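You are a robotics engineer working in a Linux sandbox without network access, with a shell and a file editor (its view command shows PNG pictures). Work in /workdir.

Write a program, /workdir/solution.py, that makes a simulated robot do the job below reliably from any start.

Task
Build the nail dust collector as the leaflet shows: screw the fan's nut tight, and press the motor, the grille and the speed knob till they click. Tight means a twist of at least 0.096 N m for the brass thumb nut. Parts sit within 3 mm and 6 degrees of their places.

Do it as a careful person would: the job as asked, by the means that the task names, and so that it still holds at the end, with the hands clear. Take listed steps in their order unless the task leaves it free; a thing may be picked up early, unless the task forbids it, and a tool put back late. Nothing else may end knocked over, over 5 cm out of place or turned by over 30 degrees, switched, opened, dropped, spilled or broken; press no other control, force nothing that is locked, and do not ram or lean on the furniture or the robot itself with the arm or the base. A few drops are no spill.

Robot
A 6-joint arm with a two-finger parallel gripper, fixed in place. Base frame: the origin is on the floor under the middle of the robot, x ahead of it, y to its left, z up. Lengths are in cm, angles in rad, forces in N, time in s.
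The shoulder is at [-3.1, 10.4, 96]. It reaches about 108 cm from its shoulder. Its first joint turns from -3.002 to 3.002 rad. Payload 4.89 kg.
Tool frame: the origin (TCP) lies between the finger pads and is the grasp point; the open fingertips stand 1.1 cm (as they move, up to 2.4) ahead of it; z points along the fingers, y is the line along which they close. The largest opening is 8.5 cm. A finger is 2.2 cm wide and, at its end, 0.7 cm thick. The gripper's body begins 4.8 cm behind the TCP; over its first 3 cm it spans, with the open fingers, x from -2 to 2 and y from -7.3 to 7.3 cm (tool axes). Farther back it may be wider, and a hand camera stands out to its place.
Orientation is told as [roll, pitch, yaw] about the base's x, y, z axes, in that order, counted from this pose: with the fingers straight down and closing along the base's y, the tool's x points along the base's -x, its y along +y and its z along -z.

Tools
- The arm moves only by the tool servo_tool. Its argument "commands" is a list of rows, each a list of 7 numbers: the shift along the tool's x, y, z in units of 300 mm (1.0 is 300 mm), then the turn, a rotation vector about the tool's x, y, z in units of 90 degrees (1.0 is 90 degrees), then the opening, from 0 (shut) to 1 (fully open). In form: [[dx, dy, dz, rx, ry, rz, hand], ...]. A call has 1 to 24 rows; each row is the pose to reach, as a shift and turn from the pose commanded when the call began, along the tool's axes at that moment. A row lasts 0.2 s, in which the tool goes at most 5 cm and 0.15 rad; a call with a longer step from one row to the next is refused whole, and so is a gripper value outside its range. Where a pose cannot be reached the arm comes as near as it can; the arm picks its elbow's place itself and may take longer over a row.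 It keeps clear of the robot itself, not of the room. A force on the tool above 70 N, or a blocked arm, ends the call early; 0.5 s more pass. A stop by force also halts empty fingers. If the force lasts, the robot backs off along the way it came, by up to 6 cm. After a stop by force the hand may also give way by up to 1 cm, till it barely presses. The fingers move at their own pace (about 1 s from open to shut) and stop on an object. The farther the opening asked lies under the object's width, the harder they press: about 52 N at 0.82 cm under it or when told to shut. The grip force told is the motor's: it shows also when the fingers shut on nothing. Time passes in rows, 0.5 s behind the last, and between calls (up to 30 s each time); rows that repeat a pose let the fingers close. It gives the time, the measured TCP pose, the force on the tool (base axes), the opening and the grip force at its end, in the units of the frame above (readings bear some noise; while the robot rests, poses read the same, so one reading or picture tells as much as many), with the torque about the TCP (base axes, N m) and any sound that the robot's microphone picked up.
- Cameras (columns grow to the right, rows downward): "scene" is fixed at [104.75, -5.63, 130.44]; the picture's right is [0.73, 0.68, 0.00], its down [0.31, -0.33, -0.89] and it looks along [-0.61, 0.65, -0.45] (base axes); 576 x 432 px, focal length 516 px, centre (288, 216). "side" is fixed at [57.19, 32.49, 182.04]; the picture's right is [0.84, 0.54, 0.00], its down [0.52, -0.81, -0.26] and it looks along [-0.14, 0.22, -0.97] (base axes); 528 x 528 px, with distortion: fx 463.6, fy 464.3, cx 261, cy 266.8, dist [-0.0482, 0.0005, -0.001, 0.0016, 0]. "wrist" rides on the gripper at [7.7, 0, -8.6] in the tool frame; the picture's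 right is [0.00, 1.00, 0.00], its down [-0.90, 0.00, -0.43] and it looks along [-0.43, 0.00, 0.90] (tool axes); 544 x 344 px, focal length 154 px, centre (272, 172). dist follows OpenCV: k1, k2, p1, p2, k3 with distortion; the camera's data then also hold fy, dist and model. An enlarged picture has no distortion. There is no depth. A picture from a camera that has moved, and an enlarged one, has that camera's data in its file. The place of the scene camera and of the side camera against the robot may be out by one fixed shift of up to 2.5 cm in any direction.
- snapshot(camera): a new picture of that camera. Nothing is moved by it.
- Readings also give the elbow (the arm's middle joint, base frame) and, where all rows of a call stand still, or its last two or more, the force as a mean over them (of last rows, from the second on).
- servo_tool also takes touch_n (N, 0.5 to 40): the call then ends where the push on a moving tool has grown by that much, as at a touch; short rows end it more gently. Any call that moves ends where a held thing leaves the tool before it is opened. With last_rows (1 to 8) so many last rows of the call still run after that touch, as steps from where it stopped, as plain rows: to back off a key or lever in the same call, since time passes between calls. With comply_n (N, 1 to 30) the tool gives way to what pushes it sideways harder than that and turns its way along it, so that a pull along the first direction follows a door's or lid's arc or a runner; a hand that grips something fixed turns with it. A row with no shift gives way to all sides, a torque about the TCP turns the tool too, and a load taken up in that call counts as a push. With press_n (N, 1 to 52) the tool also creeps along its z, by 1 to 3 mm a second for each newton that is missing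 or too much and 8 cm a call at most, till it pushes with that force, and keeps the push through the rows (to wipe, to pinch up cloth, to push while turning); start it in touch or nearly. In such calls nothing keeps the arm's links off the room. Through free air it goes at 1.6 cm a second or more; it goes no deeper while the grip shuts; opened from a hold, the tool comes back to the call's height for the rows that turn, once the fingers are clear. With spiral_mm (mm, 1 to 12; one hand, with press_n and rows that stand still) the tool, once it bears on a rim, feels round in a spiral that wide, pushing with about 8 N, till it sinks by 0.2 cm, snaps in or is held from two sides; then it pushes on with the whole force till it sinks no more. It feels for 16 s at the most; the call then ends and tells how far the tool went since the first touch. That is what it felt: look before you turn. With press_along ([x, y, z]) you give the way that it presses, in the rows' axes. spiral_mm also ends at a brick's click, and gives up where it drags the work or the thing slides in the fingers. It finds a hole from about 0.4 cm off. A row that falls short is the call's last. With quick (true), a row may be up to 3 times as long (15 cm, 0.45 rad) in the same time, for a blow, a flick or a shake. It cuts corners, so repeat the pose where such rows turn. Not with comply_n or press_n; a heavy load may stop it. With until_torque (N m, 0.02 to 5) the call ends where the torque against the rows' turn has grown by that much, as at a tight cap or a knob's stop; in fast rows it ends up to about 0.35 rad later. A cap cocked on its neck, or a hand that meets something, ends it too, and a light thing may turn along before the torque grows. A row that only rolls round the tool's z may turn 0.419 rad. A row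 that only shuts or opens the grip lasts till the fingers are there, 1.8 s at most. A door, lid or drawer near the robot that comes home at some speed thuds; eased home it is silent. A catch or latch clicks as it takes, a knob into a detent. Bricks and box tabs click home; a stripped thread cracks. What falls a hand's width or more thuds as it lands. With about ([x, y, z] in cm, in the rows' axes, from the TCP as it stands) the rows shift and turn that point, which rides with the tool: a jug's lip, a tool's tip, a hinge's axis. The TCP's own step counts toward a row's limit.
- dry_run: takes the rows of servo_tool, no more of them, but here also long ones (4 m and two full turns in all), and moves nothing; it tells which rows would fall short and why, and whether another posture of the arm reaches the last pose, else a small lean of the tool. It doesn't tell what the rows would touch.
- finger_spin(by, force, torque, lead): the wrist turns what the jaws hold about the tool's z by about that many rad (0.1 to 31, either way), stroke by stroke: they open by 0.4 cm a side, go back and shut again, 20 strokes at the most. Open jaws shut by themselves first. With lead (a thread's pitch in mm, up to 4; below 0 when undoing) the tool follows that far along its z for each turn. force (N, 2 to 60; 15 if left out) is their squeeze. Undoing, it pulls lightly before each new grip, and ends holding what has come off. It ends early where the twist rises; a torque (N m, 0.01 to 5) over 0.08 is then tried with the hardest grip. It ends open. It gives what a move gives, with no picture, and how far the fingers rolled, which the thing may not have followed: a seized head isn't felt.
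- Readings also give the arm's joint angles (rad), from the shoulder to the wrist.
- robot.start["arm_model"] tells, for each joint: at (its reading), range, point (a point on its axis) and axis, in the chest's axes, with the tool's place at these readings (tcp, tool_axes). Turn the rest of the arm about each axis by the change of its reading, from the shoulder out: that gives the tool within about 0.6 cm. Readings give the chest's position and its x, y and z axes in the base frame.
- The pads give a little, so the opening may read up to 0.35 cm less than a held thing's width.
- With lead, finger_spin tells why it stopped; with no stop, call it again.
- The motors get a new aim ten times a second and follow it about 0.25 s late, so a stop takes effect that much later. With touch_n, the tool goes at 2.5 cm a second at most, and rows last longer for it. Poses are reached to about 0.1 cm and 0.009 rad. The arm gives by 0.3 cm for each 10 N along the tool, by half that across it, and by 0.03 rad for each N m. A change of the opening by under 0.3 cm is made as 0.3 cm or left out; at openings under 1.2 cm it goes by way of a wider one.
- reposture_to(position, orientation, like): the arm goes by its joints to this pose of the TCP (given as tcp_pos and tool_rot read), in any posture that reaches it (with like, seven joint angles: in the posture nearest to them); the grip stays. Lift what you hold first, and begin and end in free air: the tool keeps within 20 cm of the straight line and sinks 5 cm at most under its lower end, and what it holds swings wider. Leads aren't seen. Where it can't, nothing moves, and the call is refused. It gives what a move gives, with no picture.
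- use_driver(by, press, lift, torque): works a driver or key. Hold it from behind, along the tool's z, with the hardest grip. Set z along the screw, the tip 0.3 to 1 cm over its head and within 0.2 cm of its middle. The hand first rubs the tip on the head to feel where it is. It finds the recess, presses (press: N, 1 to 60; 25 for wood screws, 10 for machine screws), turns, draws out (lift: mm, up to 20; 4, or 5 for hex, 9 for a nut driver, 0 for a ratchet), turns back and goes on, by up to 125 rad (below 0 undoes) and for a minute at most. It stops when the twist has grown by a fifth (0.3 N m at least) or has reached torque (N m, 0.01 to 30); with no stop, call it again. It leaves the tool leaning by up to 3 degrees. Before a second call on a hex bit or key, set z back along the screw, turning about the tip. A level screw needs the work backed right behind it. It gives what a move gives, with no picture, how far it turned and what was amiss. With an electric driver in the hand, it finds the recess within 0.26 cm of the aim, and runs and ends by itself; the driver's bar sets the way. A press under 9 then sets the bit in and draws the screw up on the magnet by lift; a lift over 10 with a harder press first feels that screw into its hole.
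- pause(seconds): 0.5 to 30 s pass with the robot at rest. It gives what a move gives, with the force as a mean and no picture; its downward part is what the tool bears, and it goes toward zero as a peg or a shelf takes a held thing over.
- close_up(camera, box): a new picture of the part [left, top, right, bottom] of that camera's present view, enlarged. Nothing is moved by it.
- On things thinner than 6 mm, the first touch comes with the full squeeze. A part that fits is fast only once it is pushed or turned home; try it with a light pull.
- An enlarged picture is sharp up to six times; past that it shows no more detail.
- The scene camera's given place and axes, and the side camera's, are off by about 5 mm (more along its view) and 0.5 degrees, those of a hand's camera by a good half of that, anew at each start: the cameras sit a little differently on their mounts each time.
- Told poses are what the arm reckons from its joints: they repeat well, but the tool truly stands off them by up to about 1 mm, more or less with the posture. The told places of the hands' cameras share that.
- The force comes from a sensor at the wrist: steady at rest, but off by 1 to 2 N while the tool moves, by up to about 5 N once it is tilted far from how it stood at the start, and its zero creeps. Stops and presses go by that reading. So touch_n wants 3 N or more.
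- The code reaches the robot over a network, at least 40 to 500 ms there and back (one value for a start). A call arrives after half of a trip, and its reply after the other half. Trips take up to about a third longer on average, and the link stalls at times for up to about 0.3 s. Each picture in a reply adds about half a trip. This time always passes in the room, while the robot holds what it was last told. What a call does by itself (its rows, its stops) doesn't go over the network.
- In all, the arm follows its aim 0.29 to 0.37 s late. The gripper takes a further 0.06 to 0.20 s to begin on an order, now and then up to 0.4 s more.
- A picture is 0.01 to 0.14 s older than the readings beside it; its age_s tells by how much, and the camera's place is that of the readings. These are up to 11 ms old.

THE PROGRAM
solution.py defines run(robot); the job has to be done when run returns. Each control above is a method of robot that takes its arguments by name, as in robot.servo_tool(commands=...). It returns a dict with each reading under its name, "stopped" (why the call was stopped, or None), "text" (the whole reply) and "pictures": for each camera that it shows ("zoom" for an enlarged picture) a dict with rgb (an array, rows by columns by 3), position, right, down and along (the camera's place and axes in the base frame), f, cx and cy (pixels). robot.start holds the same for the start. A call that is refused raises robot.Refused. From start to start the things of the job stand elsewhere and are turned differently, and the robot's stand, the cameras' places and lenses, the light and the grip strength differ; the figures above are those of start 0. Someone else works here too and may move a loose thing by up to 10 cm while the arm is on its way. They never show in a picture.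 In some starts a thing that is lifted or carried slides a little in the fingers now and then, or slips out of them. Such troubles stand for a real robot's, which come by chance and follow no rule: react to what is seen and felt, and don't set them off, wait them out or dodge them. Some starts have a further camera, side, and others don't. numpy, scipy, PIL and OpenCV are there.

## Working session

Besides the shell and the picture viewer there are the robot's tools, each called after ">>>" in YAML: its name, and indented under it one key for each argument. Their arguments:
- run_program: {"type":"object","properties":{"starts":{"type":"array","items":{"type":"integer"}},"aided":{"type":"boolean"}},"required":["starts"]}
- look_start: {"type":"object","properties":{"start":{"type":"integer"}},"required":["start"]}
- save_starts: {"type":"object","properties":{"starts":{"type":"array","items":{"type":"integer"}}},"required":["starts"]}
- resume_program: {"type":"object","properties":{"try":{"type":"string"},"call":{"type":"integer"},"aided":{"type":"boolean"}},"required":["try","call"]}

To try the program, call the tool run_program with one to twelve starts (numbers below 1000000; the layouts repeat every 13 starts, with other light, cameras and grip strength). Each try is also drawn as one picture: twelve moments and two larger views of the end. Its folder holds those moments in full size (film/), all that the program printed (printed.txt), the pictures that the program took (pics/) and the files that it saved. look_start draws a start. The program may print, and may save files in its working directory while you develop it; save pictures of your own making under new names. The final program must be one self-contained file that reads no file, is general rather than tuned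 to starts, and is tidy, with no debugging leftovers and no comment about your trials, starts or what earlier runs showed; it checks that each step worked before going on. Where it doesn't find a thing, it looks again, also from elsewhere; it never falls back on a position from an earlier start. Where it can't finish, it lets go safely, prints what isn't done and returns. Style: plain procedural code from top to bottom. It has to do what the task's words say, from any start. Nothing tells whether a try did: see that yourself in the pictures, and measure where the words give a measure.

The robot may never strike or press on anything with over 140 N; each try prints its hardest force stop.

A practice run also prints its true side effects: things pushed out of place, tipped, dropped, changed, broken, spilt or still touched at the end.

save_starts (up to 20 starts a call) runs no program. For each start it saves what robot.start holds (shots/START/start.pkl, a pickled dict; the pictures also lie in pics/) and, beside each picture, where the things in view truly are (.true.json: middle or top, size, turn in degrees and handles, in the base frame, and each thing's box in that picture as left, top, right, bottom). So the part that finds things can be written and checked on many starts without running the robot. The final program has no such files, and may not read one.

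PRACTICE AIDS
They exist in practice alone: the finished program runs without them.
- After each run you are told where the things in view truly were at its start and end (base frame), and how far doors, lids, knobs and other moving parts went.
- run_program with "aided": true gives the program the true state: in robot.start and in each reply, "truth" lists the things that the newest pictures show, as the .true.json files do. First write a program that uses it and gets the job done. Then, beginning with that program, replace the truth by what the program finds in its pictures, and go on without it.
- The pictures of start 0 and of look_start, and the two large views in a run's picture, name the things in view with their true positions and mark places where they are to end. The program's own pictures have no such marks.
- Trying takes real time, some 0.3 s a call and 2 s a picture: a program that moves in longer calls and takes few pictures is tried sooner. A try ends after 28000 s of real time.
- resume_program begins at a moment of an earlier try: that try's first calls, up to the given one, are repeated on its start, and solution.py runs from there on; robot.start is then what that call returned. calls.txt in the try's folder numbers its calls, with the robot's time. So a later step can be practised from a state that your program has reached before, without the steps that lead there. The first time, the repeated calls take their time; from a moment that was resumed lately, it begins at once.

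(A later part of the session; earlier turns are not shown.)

>>> run_program:
  starts: [1,2,4,5,7,12]
  aided: true

```text
start 1: the program ran to its end; ended at 36 s after 21 calls; force stops 0; side effects: none; picture: runs/007_start1/film.png
truly, at the start (base frame, cm): fan wheel middle [14.8, 65.3, 75.5], turned -13.0 degrees; finger guard middle [64.4, 84.1, 75.5], turned -112.0 degrees; pleated filter middle [22.9, 84.5, 76.0], turned -1.0 degrees; wrist pad middle [35.5, 62.3, 76.0], turned 3.0 degrees; fan motor middle [26.7, 71.8, 76.3], turned -145.0 degrees; brass thumb nut middle [55.3, 64.6, 75.3], turned 149.0 degrees; top grille middle [70.6, 64.9, 75.9], turned 97.0 degrees; speed knob middle [55.1, 69.8, 75.7], turned -155.0 degrees; dust collector housing middle [42.0, 78.4, 78.4], turned 0.0 degrees; brown parts board middle [42.0, 73.5, 74.4], turned 0.0 degrees
truly, at the end (base frame, cm): fan wheel middle [14.8, 65.3, 75.5], turned -13.0 degrees; finger guard middle [64.4, 84.1, 75.5], turned -112.0 degrees; pleated filter middle [22.9, 84.5, 76.0], turned -1.0 degrees; wrist pad middle [35.5, 62.3, 76.0], turned 3.0 degrees; fan motor middle [26.7, 71.8, 76.3], turned -145.0 degrees; brass thumb nut middle [55.3, 64.6, 75.3], turned 149.0 degrees; top grille middle [70.6, 64.9, 75.9], turned 97.0 degrees; speed knob middle [55.1, 69.8, 75.7], turned -155.0 degrees; dust collector housing middle [42.0, 78.4, 78.4], turned 0.0 degrees; brown parts board middle [42.0, 73.5, 74.4], turned 0.0 degrees; dust collector leaflet middle [46.7, 105.9, 87.3], turned 2.0 degrees
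{'base': array([ 5.99, -0.02, 96.  ]), 'upper': np.float64(42.50307027399822), 'fore': np.float64(39.202390162690605), 'hand': np.float64(24.206024999999993), 'wrist': np.float64(10.000436000000002), 'offset': np.float64(13.40029)}
{'spare': np.float64(22.30735261905255), 'roll': np.float64(1.1430724421803211), 'bearing': np.float64(1.141072442180321), 'bend': np.float64(1.0), 'links': array([[ 19.37 ,  61.34 , 125.846],
       [ 15.204,  52.249, 125.846],
       [ 27.386,  46.666, 125.846]])} [1.141, 0.325, 0.0, 1.515, 1.84, 1.571, 1.141]
  [1] t=3 servo13  e=[ 0.02  0.03 -0.04] a=0.002 p=[ 47.02  55.03 103.96] F=[-0.9 -0.1  0.1] w=8.52 gf=0.0  
  [3] t=8 servo18  e=[-0.05  0.    0.04] a=0.006 p=[41.95 80.5  85.54] F=[-0.5 -0.3  0.3] w=8.52 gf=0.1  
  [5] t=11 servo13  e=[-0.04 -0.01  0.  ] a=0.007 p=[41.96 80.49 85.5 ] F=[-0.6 -0.4  0.2] w=8.52 gf=0.1  
  [7] t=15 servo13  e=[ 0.04  0.02 -0.01] a=0.004 p=[42.04 80.52 85.49] F=[-0.2 -0.1  0.2] w=8.52 gf=0.0  
  [9] t=16 servo3  e=[-0.02  0.03 -0.05] a=0.003 p=[41.98 80.53 91.95] F=[-0.6 -0.2 -0.2] w=8.52 gf=0.1  
  [11] t=20 servo13  e=[-0.03  0.    0.01] a=0.005 p=[41.97 80.5  92.01] F=[-0.7  0.1 -0.3] w=8.52 gf=0.0  
  [13] t=23 servo13  e=[-0.03 -0.01  0.02] a=0.005 p=[41.97 80.49 92.02] F=[-0.7  0.2  0.2] w=8.52 gf=0.2  
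  [15] t=26 servo13  e=[ 0.12 -0.04 -0.01] a=0.007 p=[38.12 72.46 86.99] F=[-0.4  0.1  0.1] w=8.52 gf=0.0  
  [17] t=29 servo9  e=[-0.04  0.04 -0.01] a=0.005 p=[33.76 78.54 84.99] F=[-0.5 -0.2  0.4] w=3.08 gf=0.1  
  [18] t=30 servo3  e=[0.03 0.   0.  ] a=0.002 p=[33.79 78.54 84.99] F=[-0.55 -0.12  0.28] w=3.08 gf=0.1  
  [19] t=34 servo17 {'touch_n': 3} e=[0.   0.05 0.83] a=0.004 p=[33.8  78.55 83.33] F=[-0.7  0.   0.6] w=3.08 gf=0.3 stopped in row 15: the force on the tool changed by as much as was asked; the commanded pose now lies on the row's line, as far along as the tool got stopped in row 15: the force on the tool changed by as much as was asked; the commanded pose now lies on the row's line, as far along as the tool got
[(np.float64(83.33), np.float64(0.42), 3.08)]
  [21] t=36 servo3  e=[-0.04 -0.06 -0.01] a=0.000 p=[33.75 78.49 87.32] F=[-0.4  0.1 -0.1] w=3.08 gf=0.0

start 2: the program ran to its end; ended at 40 s after 21 calls; force stops 0; side effects: none; picture: runs/007_start2/film.png
truly, at the start (base frame, cm): fan wheel middle [15.5, 46.2, 75.6], turned -55.0 degrees; finger guard middle [68.2, 63.4, 75.5], turned -66.0 degrees; pleated filter middle [16.3, 64.4, 76.0], turned -172.0 degrees; wrist pad middle [33.1, 40.3, 76.0], turned -35.0 degrees; fan motor middle [30.7, 52.7, 76.3], turned 46.0 degrees; brass thumb nut middle [58.2, 45.3, 75.3], turned 160.0 degrees; top grille middle [74.6, 42.5, 75.9], turned 10.0 degrees; speed knob middle [57.4, 41.1, 75.7], turned 161.0 degrees; brown parts board middle [47.0, 53.5, 74.4], turned 0.0 degrees
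truly, at the end (base frame, cm): fan wheel middle [15.5, 46.2, 75.6], turned -55.0 degrees; finger guard middle [68.2, 63.4, 75.5], turned -66.0 degrees; pleated filter middle [16.3, 64.4, 76.0], turned -172.0 degrees; wrist pad middle [33.1, 40.3, 76.0], turned -36.0 degrees; fan motor middle [30.7, 52.7, 76.3], turned 46.0 degrees; brass thumb nut middle [58.2, 45.3, 75.3], turned 160.0 degrees; top grille middle [74.6, 42.5, 75.9], turned 10.0 degrees; speed knob middle [57.4, 41.1, 75.7], turned 161.0 degrees; dust collector housing middle [47.0, 58.4, 78.4], turned 0.0 degrees; brown parts board middle [47.0, 53.5, 74.4], turned 0.0 degrees; dust collector leaflet middle [52.0, 88.0, 87.3], turned 1.0 degrees
{'base': array([ 6.01,  0.  , 96.01]), 'upper': np.float64(42.49837066567792), 'fore': np.float64(39.19357197743136), 'hand': np.float64(24.206705999999993), 'wrist': np.float64(9.994235999999997), 'offset': np.float64(13.402808999999998)}
{'spare': np.float64(40.391706293299585), 'roll': np.float64(0.20200547603400032), 'bearing': np.float64(0.2070062089489949), 'bend': np.float64(0.9999990786949705), 'links': array([[ 39.072,  20.639, 127.567],
       [ 29.292,  18.585, 127.6  ],
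       [ 32.046,   5.468, 127.6  ]])} [0.206, -0.274, 0.0, 2.084, 1.806, 1.571, 0.201]
  [1] t=3 servo13  e=[-0.08  0.03  0.  ] a=0.004 p=[ 46.92  55.03 104.  ] F=[ 0.2 -0.5 -0.5] w=8.52 gf=0.1  
  [3] t=8 servo19  e=[0.04 0.06 0.03] a=0.007 p=[47.04 60.56 85.53] F=[ 0.2 -0.9  0.2] w=8.52 gf=0.1  
  [5] t=12 servo13  e=[ 0.04 -0.01  0.03] a=0.007 p=[47.04 60.49 85.53] F=[ 0.1  0.  -0.1] w=8.52 gf=0.1  
  [7] t=16 servo13  e=[ 0.01 -0.02  0.01] a=0.003 p=[47.01 60.48 85.51] F=[-0.1 -0.2 -0.2] w=8.52 gf=0.0  
  [9] t=18 servo3  e=[-0.03  0.02 -0.01] a=0.004 p=[46.97 60.52 91.99] F=[-0.3 -0.5  0.2] w=8.52 gf=0.0  
  [11] t=22 servo13  e=[0.   0.04 0.03] a=0.006 p=[47.   60.54 92.03] F=[-0.1 -0.4 -0.2] w=8.52 gf=0.0  
  [13] t=26 servo13  e=[ 0.   -0.04 -0.05] a=0.007 p=[47.   60.46 91.95] F=[ 0.8 -0.7 -0.3] w=8.52 gf=0.0  
  [15] t=29 servo13  e=[0.01 0.03 0.04] a=0.006 p=[43.01 52.53 87.04] F=[0.8 0.2 0.2] w=8.52 gf=0.1  
  [17] t=32 servo7  e=[-0.03  0.   -0.06] a=0.005 p=[38.77 58.5  84.94] F=[ 0.2 -0.5 -0.2] w=3.04 gf=0.1  
  [18] t=34 servo3  e=[ 0.01 -0.01  0.01] a=0.003 p=[38.78 58.49 84.95] F=[ 0.29 -0.26 -0.09] w=3.04 gf=0.0  
  [19] t=37 servo17 {'touch_n': 3} e=[0.02 0.01 0.84] a=0.004 p=[38.82 58.51 83.34] F=[ 0.5 -0.7  0.6] w=3.04 gf=0.1 stopped in row 14: the force on the tool changed by as much as was asked; the commanded pose now lies on the row's line, as far along as the tool got stopped in row 14: the force on the tool changed by as much as was asked; the commanded pose now lies on the row's line, as far along as the tool got
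[(np.float64(83.35), np.float64(0.34), 3.04)]
  [21] t=40 servo3  e=[-0.04 -0.02 -0.01] a=0.000 p=[38.78 58.49 87.34] F=[-0.1 -0.3  0. ] w=3.04 gf=0.1

start 4: the program ran to its end; ended at 38 s after 21 calls; force stops 0; side effects: none; picture: runs/007_start4/film.png
truly, at the start (base frame, cm): fan wheel middle [16.7, 54.5, 75.5], turned 67.0 degrees; finger guard middle [66.5, 79.7, 75.5], turned 0.0 degrees; pleated filter middle [20.9, 79.7, 76.0], turned 160.0 degrees; wrist pad middle [35.5, 57.3, 76.0], turned 3.0 degrees; fan motor middle [48.6, 60.6, 76.3], turned 40.0 degrees; brass thumb nut middle [54.1, 54.1, 75.3], turned -121.0 degrees; top grille middle [71.0, 57.9, 75.8], turned 165.0 degrees; speed knob middle [55.7, 61.4, 75.7], turned 161.0 degrees; brown parts board middle [42.0, 68.5, 74.4], turned 0.0 degrees; dust collector housing middle [42.0, 73.4, 78.4], turned 0.0 degrees
truly, at the end (base frame, cm): fan wheel middle [16.7, 54.5, 75.5], turned 67.0 degrees; finger guard middle [66.5, 79.7, 75.5], turned 0.0 degrees; pleated filter middle [20.9, 79.7, 76.0], turned 160.0 degrees; wrist pad middle [35.5, 57.3, 76.0], turned 3.0 degrees; fan motor middle [48.6, 60.6, 76.3], turned 40.0 degrees; brass thumb nut middle [54.1, 54.1, 75.3], turned -121.0 degrees; top grille middle [71.0, 57.9, 75.8], turned 165.0 degrees; speed knob middle [55.7, 61.4, 75.7], turned 161.0 degrees; dust collector housing middle [42.0, 73.4, 78.4], turned 0.0 degrees; brown parts board middle [42.0, 68.5, 74.4], turned 0.0 degrees; dust collector leaflet middle [43.4, 101.0, 87.3], turned -4.0 degrees
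{'base': array([ 5.99, -0.01, 96.  ]), 'upper': np.float64(42.50176111039959), 'fore': np.float64(39.199235441174395), 'hand': np.float64(24.196329999999996), 'wrist': np.float64(10.007504999999997), 'offset': np.float64(13.398966)}
{'spare': np.float64(27.998127121177), 'roll': np.float64(0.8383233887619349), 'bearing': np.float64(0.838323388761935), 'bend': np.float64(1.0), 'links': array([[ 31.67 ,  48.58 , 127.776],
       [ 24.978,  41.139, 127.776],
       [ 34.94 ,  32.179, 127.776]])} [0.838, 0.129, 0.0, 1.709, 1.84, 1.571, 0.838]
  [1] t=3 servo13  e=[0.   0.05 0.  ] a=0.005 p=[ 47.    55.05 104.  ] F=[0.5 0.1 0.1] w=8.53 gf=0.1  
  [3] t=8 servo18  e=[-0.1   0.02  0.08] a=0.008 p=[41.9  75.52 85.58] F=[0.5 0.2 0.1] w=8.53 gf=0.0  
  [5] t=12 servo13  e=[0.02 0.04 0.02] a=0.005 p=[42.02 75.54 85.52] F=[ 0.2  0.  -0.3] w=8.53 gf=0.2  
  [7] t=15 servo13  e=[-0.01  0.    0.02] a=0.005 p=[41.99 75.5  85.52] F=[ 0.7  0.6 -0.5] w=8.53 gf=0.0  
  [9] t=17 servo3  e=[ 0.01 -0.02  0.02] a=0.005 p=[42.01 75.48 92.02] F=[ 0.6  0.1 -0.7] w=8.53 gf=0.1  
  [11] t=20 servo13  e=[ 0.02 -0.04 -0.05] a=0.005 p=[42.02 75.46 91.95] F=[ 0.3  0.1 -0.6] w=8.53 gf=0.2  
  [13] t=24 servo13  e=[-0.03  0.   -0.03] a=0.004 p=[41.97 75.5  91.97] F=[0.2 0.5 0.2] w=8.53 gf=0.0  
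  [15] t=27 servo13  e=[0.05 0.04 0.07] a=0.005 p=[38.05 67.54 87.07] F=[ 0.7  0.3 -0.3] w=8.53 gf=0.0  
  [17] t=30 servo9  e=[-0.03 -0.05 -0.04] a=0.004 p=[33.77 73.45 84.96] F=[0.4 0.2 0.6] w=2.94 gf=0.1  
  [18] t=32 servo3  e=[ 0.02 -0.01  0.  ] a=0.002 p=[33.79 73.44 84.96] F=[0.33 0.16 0.49] w=2.94 gf=0.0  
  [19] t=35 servo17 {'touch_n': 3} e=[-0.04  0.03  0.89] a=0.006 p=[33.76 73.53 83.39] F=[0.5 0.4 0.3] w=2.94 gf=0.0 stopped in row 15: the force on the tool changed by as much as was asked; the commanded pose now lies on the row's line, as far along as the tool got stopped in row 15: the force on the tool changed by as much as was asked; the commanded pose now lies on the row's line, as far along as the tool got
[(np.float64(83.39), np.float64(0.08), 2.94)]
  [21] t=38 servo3  e=[ 0.    0.   -0.02] a=0.002 p=[33.76 73.53 87.37] F=[ 0.4  0.1 -0.6] w=2.94 gf=0.0

start 5: the program ran to its end; ended at 41 s after 21 calls; force stops 0; side effects: none; picture: runs/007_start5/film.png
truly, at the start (base frame, cm): fan wheel middle [15.3, 50.6, 75.5], turned -156.0 degrees; finger guard middle [71.0, 66.5, 75.5], turned 0.0 degrees; pleated filter middle [17.9, 74.9, 75.9], turned 101.0 degrees; wrist pad middle [40.1, 43.2, 76.0], turned -24.0 degrees; fan motor middle [32.6, 62.3, 76.3], turned 44.0 degrees; brass thumb nut middle [62.0, 43.5, 75.3], turned 54.0 degrees; top grille middle [76.3, 47.6, 75.8], turned 67.0 degrees; speed knob middle [62.8, 52.4, 75.7], turned 14.0 degrees; brown parts board middle [47.0, 58.5, 74.4], turned 0.0 degrees; dust collector housing middle [47.0, 63.4, 78.4], turned 0.0 degrees
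truly, at the end (base frame, cm): fan wheel middle [15.3, 50.6, 75.5], turned -156.0 degrees; finger guard middle [71.0, 66.5, 75.5], turned 0.0 degrees; pleated filter middle [17.9, 74.9, 75.9], turned 101.0 degrees; wrist pad middle [40.1, 43.2, 76.0], turned -24.0 degrees; fan motor middle [32.6, 62.3, 76.3], turned 44.0 degrees; brass thumb nut middle [62.0, 43.5, 75.3], turned 54.0 degrees; top grille middle [76.3, 47.6, 75.8], turned 67.0 degrees; speed knob middle [62.8, 52.4, 75.7], turned 14.0 degrees; dust collector housing middle [47.0, 63.4, 78.4], turned 0.0 degrees; brown parts board middle [47.0, 58.5, 74.4], turned 0.0 degrees; dust collector leaflet middle [49.3, 93.4, 87.3], turned -12.0 degrees
{'base': array([ 5.99,  0.  , 96.01]), 'upper': np.float64(42.50488702280305), 'fore': np.float64(39.20240393084142), 'hand': np.float64(24.20983900000001), 'wrist': np.float64(9.992490999999998), 'offset': np.float64(13.398448)}
{'spare': np.float64(38.81514200917888), 'roll': np.float64(0.8000298518529284), 'bearing': np.float64(0.8040296019599205), 'bend': np.float64(0.9999997573147266), 'links': array([[ 22.92 ,  36.884, 128.22 ],
       [ 15.987,  29.688, 128.227],
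       [ 25.636,  20.392, 128.227]])} [0.805, -0.234, 0.0, 2.039, 1.806, 1.573, 0.801]
  [1] t=3 servo13  e=[ 0.03 -0.05  0.03] a=0.004 p=[ 47.03  54.95 104.03] F=[ 0.6 -0.1  0.2] w=8.51 gf=0.1  
  [3] t=8 servo19  e=[0.02 0.09 0.02] a=0.003 p=[47.02 65.59 85.52] F=[0.2 0.  0.2] w=8.51 gf=0.1  
  [5] t=12 servo13  e=[-0.02 -0.01  0.04] a=0.004 p=[46.98 65.49 85.54] F=[0.5 0.2 0. ] w=8.51 gf=0.1  
  [7] t=16 servo13  e=[ 0.02 -0.01  0.  ] a=0.007 p=[47.02 65.49 85.5 ] F=[0.4 0.3 0. ] w=8.51 gf=0.1  
  [9] t=18 servo3  e=[ 0.02 -0.03  0.03] a=0.008 p=[47.02 65.47 92.03] F=[ 0.   0.4 -0.4] w=8.51 gf=0.0  
  [11] t=22 servo13  e=[ 0.01  0.02 -0.02] a=0.006 p=[47.01 65.52 91.98] F=[-0.1 -0.3 -0.2] w=8.51 gf=0.1  
  [13] t=26 servo13  e=[-0.03 -0.02  0.  ] a=0.003 p=[46.97 65.48 92.  ] F=[ 0.  -0.5 -0.2] w=8.51 gf=0.1  
  [15] t=30 servo13  e=[-0.01 -0.01 -0.02] a=0.005 p=[42.99 57.49 86.98] F=[ 0.5 -0.5 -0.1] w=8.51 gf=0.1  
  [17] t=33 servo8  e=[-0.06  0.05  0.05] a=0.006 p=[38.74 63.55 85.05] F=[ 0.7  0.  -0.4] w=3.01 gf=0.1  
  [18] t=34 servo3  e=[ 0.01 -0.01  0.  ] a=0.002 p=[38.75 63.54 85.05] F=[ 0.81 -0.12 -0.27] w=3.01 gf=0.0  
  [19] t=38 servo18 {'touch_n': 3} e=[0.01 0.04 0.91] a=0.004 p=[38.81 63.54 83.41] F=[ 1.1 -0.1  0.5] w=3.01 gf=0.0 stopped in row 14: the force on the tool changed by as much as was asked; the commanded pose now lies on the row's line, as far along as the tool got stopped in row 14: the force on the tool changed by as much as was asked; the commanded pose now lies on the row's line, as far along as the tool got
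[(np.float64(83.41), np.float64(0.37), 3.01)]
  [21] t=41 servo3  e=[ 0.03 -0.02  0.03] a=0.000 p=[38.84 63.52 87.44] F=[ 0.2  0.3 -0.9] w=3.01 gf=0.0

start 7: the program ran to its end; ended at 38 s after 21 calls; force stops 0; side effects: none; picture: runs/007_start7/film.png
truly, at the start (base frame, cm): fan wheel middle [24.2, 54.7, 75.5], turned 54.0 degrees; finger guard middle [71.0, 76.5, 75.5], turned 0.0 degrees; pleated filter middle [23.6, 79.3, 76.0], turned -150.0 degrees; wrist pad middle [43.1, 58.6, 76.0], turned 171.0 degrees; fan motor middle [54.6, 52.2, 75.6], turned -144.0 degrees; brass thumb nut middle [61.9, 60.5, 75.3], turned -7.0 degrees; top grille middle [75.3, 56.2, 75.8], turned 163.0 degrees; speed knob middle [61.8, 68.0, 75.7], turned 0.0 degrees; brown parts board middle [47.0, 68.5, 74.4], turned 0.0 degrees; dust collector housing middle [47.0, 73.4, 78.4], turned 0.0 degrees
truly, at the end (base frame, cm): fan wheel middle [24.2, 54.7, 75.5], turned 54.0 degrees; finger guard middle [71.0, 76.5, 75.5], turned 0.0 degrees; pleated filter middle [23.6, 79.3, 76.0], turned -150.0 degrees; wrist pad middle [43.1, 58.6, 76.0], turned 171.0 degrees; fan motor middle [54.6, 52.1, 75.6], turned -144.0 degrees; brass thumb nut middle [61.9, 60.5, 75.3], turned -7.0 degrees; top grille middle [75.3, 56.2, 75.8], turned 163.0 degrees; speed knob middle [61.8, 68.0, 75.7], turned 0.0 degrees; dust collector housing middle [47.0, 73.4, 78.4], turned 0.0 degrees; brown parts board middle [47.0, 68.5, 74.4], turned 0.0 degrees; dust collector leaflet middle [53.7, 101.5, 87.3], turned 4.0 degrees
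{'base': array([ 6.01, -0.01, 95.99]), 'upper': np.float64(42.50208986179885), 'fore': np.float64(39.206848754116656), 'hand': np.float64(24.207416999999992), 'wrist': np.float64(9.994707), 'offset': np.float64(13.40366)}
{'spare': np.float64(22.581912850696533), 'roll': np.float64(0.5326571011254746), 'bearing': np.float64(0.5326571011254744), 'bend': np.float64(1.0), 'links': array([[ 48.76 ,  40.75 , 131.157],
       [ 40.15 ,  35.674, 131.157],
       [ 46.957,  24.128, 131.157]])} [0.532, 0.209, 0.0, 1.524, 1.735, 1.571, 0.532]
  [1] t=3 servo13  e=[-0.04 -0.01  0.  ] a=0.004 p=[ 46.96  54.99 104.  ] F=[ 0.1 -0.5  0.6] w=8.51 gf=0.1  
  [3] t=8 servo18  e=[-0.03  0.15  0.09] a=0.003 p=[46.97 75.65 85.59] F=[ 0.  -0.8  0.3] w=8.51 gf=0.1  
  [5] t=12 servo13  e=[-0.02 -0.04  0.02] a=0.011 p=[46.98 75.46 85.52] F=[0.2 0.1 0.8] w=8.51 gf=0.2  
  [7] t=15 servo13  e=[-0.01 -0.05 -0.05] a=0.007 p=[46.99 75.45 85.45] F=[ 0.4 -0.6 -0.4] w=8.51 gf=0.0  
  [9] t=17 servo3  e=[-0.01  0.07  0.02] a=0.003 p=[46.99 75.57 92.02] F=[ 0.3  0.5 -0.2] w=8.51 gf=0.0  
  [11] t=20 servo13  e=[-0.02 -0.03  0.  ] a=0.004 p=[46.98 75.47 92.  ] F=[ 0.4 -0.1  0.9] w=8.51 gf=0.1  
  [13] t=24 servo13  e=[ 0.01 -0.05  0.01] a=0.004 p=[47.01 75.45 92.01] F=[0.3 0.1 0.1] w=8.51 gf=0.2  
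  [15] t=28 servo13  e=[-0.02  0.05  0.01] a=0.011 p=[42.98 67.55 87.01] F=[0.1 0.2 0.6] w=8.51 gf=0.0  
  [17] t=30 servo8  e=[ 0.03 -0.05 -0.08] a=0.005 p=[38.83 73.45 84.92] F=[ 0.5 -0.2  0.6] w=2.97 gf=0.1  
  [18] t=32 servo3  e=[0.01 0.   0.02] a=0.003 p=[38.84 73.45 84.94] F=[ 0.79 -0.44  0.64] w=2.97 gf=0.0  
  [19] t=35 servo17 {'touch_n': 3} e=[0.01 0.04 0.86] a=0.004 p=[38.81 73.54 83.36] F=[-0.4  0.   0.5] w=2.97 gf=0.1 stopped in row 13: the force on the tool changed by as much as was asked; the commanded pose now lies on the row's line, as far along as the tool got stopped in row 13: the force on the tool changed by as much as was asked; the commanded pose now lies on the row's line, as far along as the tool got
[(np.float64(83.36), np.float64(0.6), 2.97)]
  [21] t=38 servo3  e=[-0.01 -0.06  0.01] a=0.000 p=[38.8  73.49 87.37] F=[-0.3 -0.2  0.4] w=2.97 gf=0.0

start 12: the program ran to its end; ended at 42 s after 21 calls; force stops 0; side effects: none; picture: runs/007_start12/film.png
truly, at the start (base frame, cm): fan wheel middle [18.4, 44.4, 75.5], turned 53.0 degrees; finger guard middle [76.8, 63.7, 75.5], turned 94.0 degrees; pleated filter middle [16.4, 65.6, 76.0], turned -1.0 degrees; wrist pad middle [40.5, 42.3, 76.0], turned 3.0 degrees; fan motor middle [52.4, 36.6, 75.5], turned 26.0 degrees; brass thumb nut middle [28.4, 44.1, 75.3], turned 103.0 degrees; top grille middle [76.8, 42.8, 75.8], turned 48.0 degrees; speed knob middle [54.8, 44.0, 75.7], turned 45.0 degrees; dust collector housing middle [47.0, 58.4, 78.4], turned 0.0 degrees; brown parts board middle [47.0, 53.5, 74.4], turned 0.0 degrees
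truly, at the end (base frame, cm): fan wheel middle [18.4, 44.4, 75.5], turned 53.0 degrees; finger guard middle [76.8, 63.7, 75.5], turned 94.0 degrees; pleated filter middle [16.4, 65.6, 76.0], turned -1.0 degrees; wrist pad middle [40.5, 42.3, 76.0], turned 3.0 degrees; fan motor middle [52.4, 36.6, 75.5], turned 26.0 degrees; brass thumb nut middle [28.4, 44.1, 75.3], turned 103.0 degrees; top grille middle [76.8, 42.8, 75.8], turned 48.0 degrees; speed knob middle [54.8, 44.0, 75.7], turned 45.0 degrees; dust collector housing middle [47.0, 58.4, 78.4], turned 0.0 degrees; brown parts board middle [47.0, 53.5, 74.4], turned 0.0 degrees; dust collector leaflet middle [48.9, 86.5, 87.3], turned 11.0 degrees
{'base': array([ 5.99,  0.01, 95.99]), 'upper': np.float64(42.494140515518815), 'fore': np.float64(39.20325103134177), 'hand': np.float64(24.206511999999993), 'wrist': np.float64(9.997001000000004), 'offset': np.float64(13.396602999999999)}
{'spare': np.float64(20.22664345525247), 'roll': np.float64(0.7648234869562698), 'bearing': np.float64(0.7648234869562697), 'bend': np.float64(1.0), 'links': array([[ 39.16 ,  50.41 , 133.327],
       [ 31.947,  43.488, 133.327],
       [ 41.223,  33.822, 133.327]])} [0.766, 0.234, 0.0, 1.44, 1.674, 1.571, 0.766]
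  [1] t=3 servo13  e=[-0.08 -0.02 -0.01] a=0.006 p=[ 46.92  54.98 103.99] F=[ 0.2 -0.2 -0.1] w=8.52 gf=0.0  
  [3] t=9 servo19  e=[0.11 0.03 0.02] a=0.006 p=[47.11 60.53 85.52] F=[0.1 0.  0.2] w=8.52 gf=0.1  
  [5] t=13 servo13  e=[0.09 0.03 0.01] a=0.006 p=[47.09 60.53 85.51] F=[0.4 0.2 0.4] w=8.52 gf=0.2  
  [7] t=17 servo13  e=[-0.07 -0.01 -0.04] a=0.003 p=[46.93 60.49 85.46] F=[0.2 0.4 0.2] w=8.52 gf=0.0  
  [9] t=19 servo3  e=[-0.02 -0.02  0.01] a=0.006 p=[46.98 60.48 92.01] F=[-0.4  0.  -0.1] w=8.52 gf=0.1  
  [11] t=23 servo13  e=[0.   0.   0.01] a=0.008 p=[47.   60.5  92.01] F=[ 0.4 -0.1 -0.8] w=8.52 gf=0.2  
  [13] t=27 servo13  e=[-0.01  0.01  0.03] a=0.005 p=[46.99 60.51 92.03] F=[-0.5  0.3 -0.3] w=8.52 gf=0.1  
  [15] t=31 servo13  e=[ 0.06  0.06 -0.06] a=0.009 p=[43.06 52.56 86.94] F=[0.1 1.1 0.1] w=8.52 gf=0.1  
  [17] t=34 servo7  e=[-0.02  0.03 -0.08] a=0.010 p=[38.78 58.53 84.92] F=[0.1 0.4 0.5] w=2.96 gf=0.0  
  [18] t=35 servo3  e=[ 0.01 -0.01  0.01] a=0.001 p=[38.79 58.52 84.93] F=[0.02 0.22 0.53] w=2.96 gf=0.1  
  [19] t=39 servo17 {'touch_n': 3} e=[-0.03 -0.01  0.83] a=0.003 p=[38.77 58.49 83.33] F=[0.3 0.2 0.9] w=2.96 gf=0.0 stopped in row 14: the force on the tool changed by as much as was asked; the commanded pose now lies on the row's line, as far along as the tool got stopped in row 14: the force on the tool changed by as much as was asked; the commanded pose now lies on the row's line, as far along as the tool got
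[(np.float64(83.33), np.float64(0.46), 2.96)]
  [21] t=42 servo3  e=[-0.04  0.01  0.  ] a=0.000 p=[38.73 58.5  87.33] F=[ 0.4  0.6 -0.9] w=2.96 gf=0.0
```

```bash
cd /workdir && ls && cat build.sh && cat src/a_geometry.py src/b_models.py
```

```text
base.py
build.sh
dev
eng.py
m_f.py
m_h.py
m_p.py
mont.py
pics
runs
shots
solution.py
src
start0
v
#!/bin/bash
cd /workdir; cat src/*.py "$@" > solution.py; python3 -c "import ast;ast.parse(open('solution.py').read())"
"""Builds the nail dust collector: motor, fan wheel, nut, guard, filter, grille, knob, wrist pad.

Lengths are in cm, angles in rad. A pose is a 4 x 4 matrix. Everything is measured with the hand
camera by fitting the edges of simple models to enlarged pictures.
"""
import cv2
import numpy as np
from scipy.spatial.transform import Rotation


# ---------------------------------------------------------------- geometry

UP = np.array([0.0, 0.0, 1.0])
FINGERS_DOWN = np.diag([-1.0, 1.0, -1.0])


def rot(x=0.0, y=0.0, z=0.0):
    """Rotation matrix of a rotation vector."""
    return cv2.Rodrigues(np.array([x, y, z], float))[0]


def rotvec(matrix):
    return Rotation.from_matrix(matrix).as_rotvec()


def pose(position=(0, 0, 0), axes=np.eye(3)):
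    result = np.eye(4)
    result[:3, :3], result[:3, 3] = axes, position
    return result


def inverse(frame):
    return pose(-frame[:3, 3] @ frame[:3, :3], frame[:3, :3].T)


def shifted(frame, shift):
    return pose(frame[:3, 3] + shift, frame[:3, :3])


def out_of(frame, points):
    """Points given in a frame, as seen from outside it."""
    return np.asarray(points, float) @ frame[:3, :3].T + frame[:3, 3]


def into(frame, points):
    return (np.asarray(points, float) - frame[:3, 3]) @ frame[:3, :3]


def length(vectors):
    return np.sqrt((np.asarray(vectors, float) ** 2).sum(-1))


def unit(vectors):
    return vectors / np.maximum(length(vectors), 1e-9)[..., None]


def wrap(angle):
    return (angle + np.pi) % (2 * np.pi) - np.pi


def heading(angle):
    return np.array([np.cos(angle), np.sin(angle), 0.0])


def tilt_to(axis):
    """The rotation vector that turns the vertical into this axis by the shortest way."""
    sine = np.hypot(axis[0], axis[1])
    return np.array([-axis[1], axis[0], 0.0]) * np.arctan2(sine, axis[2]) / max(sine, 1e-9)


def slant(frame):
    """The angle between a frame's z and the vertical."""
    return np.arccos(np.clip(frame[2, 2], -1, 1))


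# ---------------------------------------------------------------- models
# Colours are compared as (brightness, red against blue, purple against green), all logarithmic.
# The tone of an edge tells how the colour changes on the way out over it; ANY leaves that open.

ANY = (0, 0, 0)
DARK, BLACK, BLUE, GREEN = (0.7, 0.7, 0), (1, 0, 0), (0, 1, 0), (0, 0.7, 0.7)
YELLOW, PINK, WHITE = (0, -1, 0), (0, 0, -1), (-1, 0, 0)


def edge_samples(points, along, out, face_a, face_b, tone, crease):
    """Rows of: place, direction, way out, the two faces that meet, tone as outline, tone as crease."""
    return np.hstack([np.broadcast_to(np.asarray(column, float), np.shape(points))
                      for column in (points, along, out, face_a, face_b, tone, crease)])


def circle(radius, z, centre=(0, 0)):
    count = int(18 + 8 * radius)
    angle = (np.arange(count) + 0.5) * 2 * np.pi / count
    out = np.stack([np.cos(angle), np.sin(angle), 0 * angle], 1)
    return radius * out + (*centre, z), np.cross(UP, out), out


def segment(start, end, margin=0.12):
    start, end = np.array(start, float), np.array(end, float)
    count = int(3 + 3 * np.sqrt(length(end - start)))
    return start + np.linspace(margin, 1 - margin, count)[:, None] * (end - start), unit(end - start)


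def drum(radius, low, high, tone, centre=(0, 0), ends=(-1, 1)):
    """A solid cylinder along z, with the rims named in ends."""
    edges = []
    for end in ends:
        points, along, out = circle(radius, high if end > 0 else low, centre)
        edges.append(edge_samples(points, along, out + end * UP, out, end * UP, tone, ANY))
    return {"edges": edges, "drums": [(radius, low, high, np.array(centre, float), tone)]}


def block(low, high, tone, margin=0.12):
    """A solid box between two corners."""
    corners, axes, edges = np.array([low, high], float), np.eye(3), []
    for i, j, k in ((0, 1, 2), (1, 2, 0), (2, 0, 1)):
        for a in (0, 1):
            for b in (0, 1):
                ends = corners.copy()
                ends[:, j], ends[:, k] = corners[a, j], corners[b, k]
                faces = (2 * a - 1) * axes[j], (2 * b - 1) * axes[k]
                edges.append(edge_samples(*segment(*ends, margin), sum(faces), *faces, tone, ANY))
    return {"edges": edges, "blocks": [corners]}


def ring_mark(radius, z, tone):
    """A circle on a face that looks up."""
    return {"edges": [edge_samples(*circle(radius, z), UP, UP, tone, tone)]}


def band_mark(radius, low, high, tone):
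    """A coloured band round a cylinder."""
    edges = []
    for z, way in ((low, -UP), (high, UP)):
        points, along, out = circle(radius, z)
        edges.append(edge_samples(points, along, way, out, out, tone, tone))
    return {"edges": edges}


def frame_mark(centre, half, tone):
    """A rectangle on a face that looks up."""
    edges = []
    for out in np.array([(1, 0, 0), (0, 1, 0), (-1, 0, 0), (0, -1, 0)]):
        middle, side = centre + out * (*half, 0), np.cross(UP, out) * (*half, 0)
        edges.append(edge_samples(*segment(middle - side, middle + side), out, UP, UP, tone, tone))
    return {"edges": edges}


def model(*pieces):
    joined = {key: [item for piece in pieces for item in piece.get(key, [])]
              for key in ("edges", "drums", "blocks")}
    return {**joined, "edges": np.vstack(joined["edges"])}


# The housing's frame lies in the middle of the well on the top face, with the wrist pad toward -y.
HOUSING_BOX = np.array([(-10.0, -11.5, -6.2), (10.0, 7.3, 0.0)])
WELL_RADIUS, LEDGE_RADIUS, LEDGE, WELL_FLOOR = 6.19, 5.67, -0.84, -5.56
RECESS, RECESS_HALF = np.array([0.0, -9.33, 0.0]), (7.54, 1.74)
PIN = np.array([8.28, 5.05, 0.0])
HOUSING_TOP = [ring_mark(WELL_RADIUS, 0, BLACK), frame_mark(RECESS, RECESS_HALF, BLACK)]
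HOUSING = model(*HOUSING_TOP, ring_mark(LEDGE_RADIUS, LEDGE, WHITE),
                block((-1.91, -1.91, WELL_FLOOR), (1.91, 1.91, -5.0), BLACK))
PIN_MODEL = model(drum(0.29, 0.15, 1.0, BLACK, ends=(1,)))

# Each part's frame lies in the middle of its underside, with z along its axis.
MODELS = {
    "motor": model(block((-1.5, -1.5, 0), (1.5, 1.5, 0.7), DARK), drum(1.48, 0.7, 1.87, ANY, ends=(1,)),
                   band_mark(1.49, 1.02, 1.49, YELLOW), drum(0.36, 1.87, 3.44, ANY, ends=()),
                   drum(0.29, 3.44, 4.3, ANY, ends=(1,))),
    "wheel": model(drum(5.1, 0.0, 0.65, BLUE), drum(1.5, 0.65, 1.5, ANY, ends=(1,)), ring_mark(0.38, 1.5, BLACK)),
    "nut": model(drum(1.1, 0, 1.1, YELLOW), ring_mark(0.4, 1.1, BLACK)),
    "guard": model(drum(6.03, 0, 0.25, DARK), ring_mark(5.42, 0.2, np.negative(DARK)),
                   drum(1.2, 0.25, 1.5, DARK, ends=(1,))),
    "filter": model(drum(6.0, 0, 1.15, GREEN), ring_mark(5.68, 1.15, np.negative(GREEN)),
                    drum(1.74, 1.15, 2.35, GREEN, ends=(1,))),
    "grille": model(drum(6.6, 0, 1.1, ANY), ring_mark(5.8, 1.1, BLACK), drum(2.1, 1.1, 2.2, ANY, ends=(1,))),
    "knob": model(drum(1.07, 0, 1.87, DARK)),
    "pad": model(block((-7.45, -1.65, 0), (7.45, 1.65, 0.9), DARK), block((-7.45, -1.65, 0.9), (7.45, 1.65, 2.35), PINK)),
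}


def tip_reach(width):
    """How far the fingertips stand ahead of the TCP at this opening."""
    return np.sqrt(5.7 ** 2 - (width / 2 - 0.55) ** 2) - 3.25


def hand_model(width):
    """The parts of the gripper that the hand camera cannot see through."""
    half, tip = width / 2, tip_reach(width)
    pieces = [block((-2.1, -7.6, -15), (2.1, 7.6, tip - 3.8), ANY)]
    for side in (1, -1):
        for inner, outer, end, depth in ((-0.1, 0.85, 0.05, 1.25), (0.5, 1.6, -0.6, 1.2)):
            y = np.sort([side * (half + inner), side * (half + outer)])
            pieces.append(block((-depth, y[0], tip - 4), (depth, y[1], tip + end), ANY))
    return model(*pieces)


def pad_model(width, half_breadth=1.1, short=0.0, thickness=0.66):
    """The outline of the two finger pads."""
    edges, tip = [], tip_reach(width) - short
    for side in (1, -1):
        inner, outer, inward = side * width / 2, side * (width / 2 + thickness), (0, -side, 0)
        for start, end, out, tone in (
                ((0.8, inner, tip), (-0.8, inner, tip), inward, BLACK),
                ((-half_breadth, inner, tip - 0.6), (-half_breadth, inner, tip - 3.5), inward, BLACK),
                ((half_breadth, inner + side * 0.1, tip - 0.33), (half_breadth, outer, tip - 0.33), UP, BLACK)):
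            edges.append(edge_samples(*segment(start, end), out, inward, inward, tone, tone))
    return model({"edges": edges})
```

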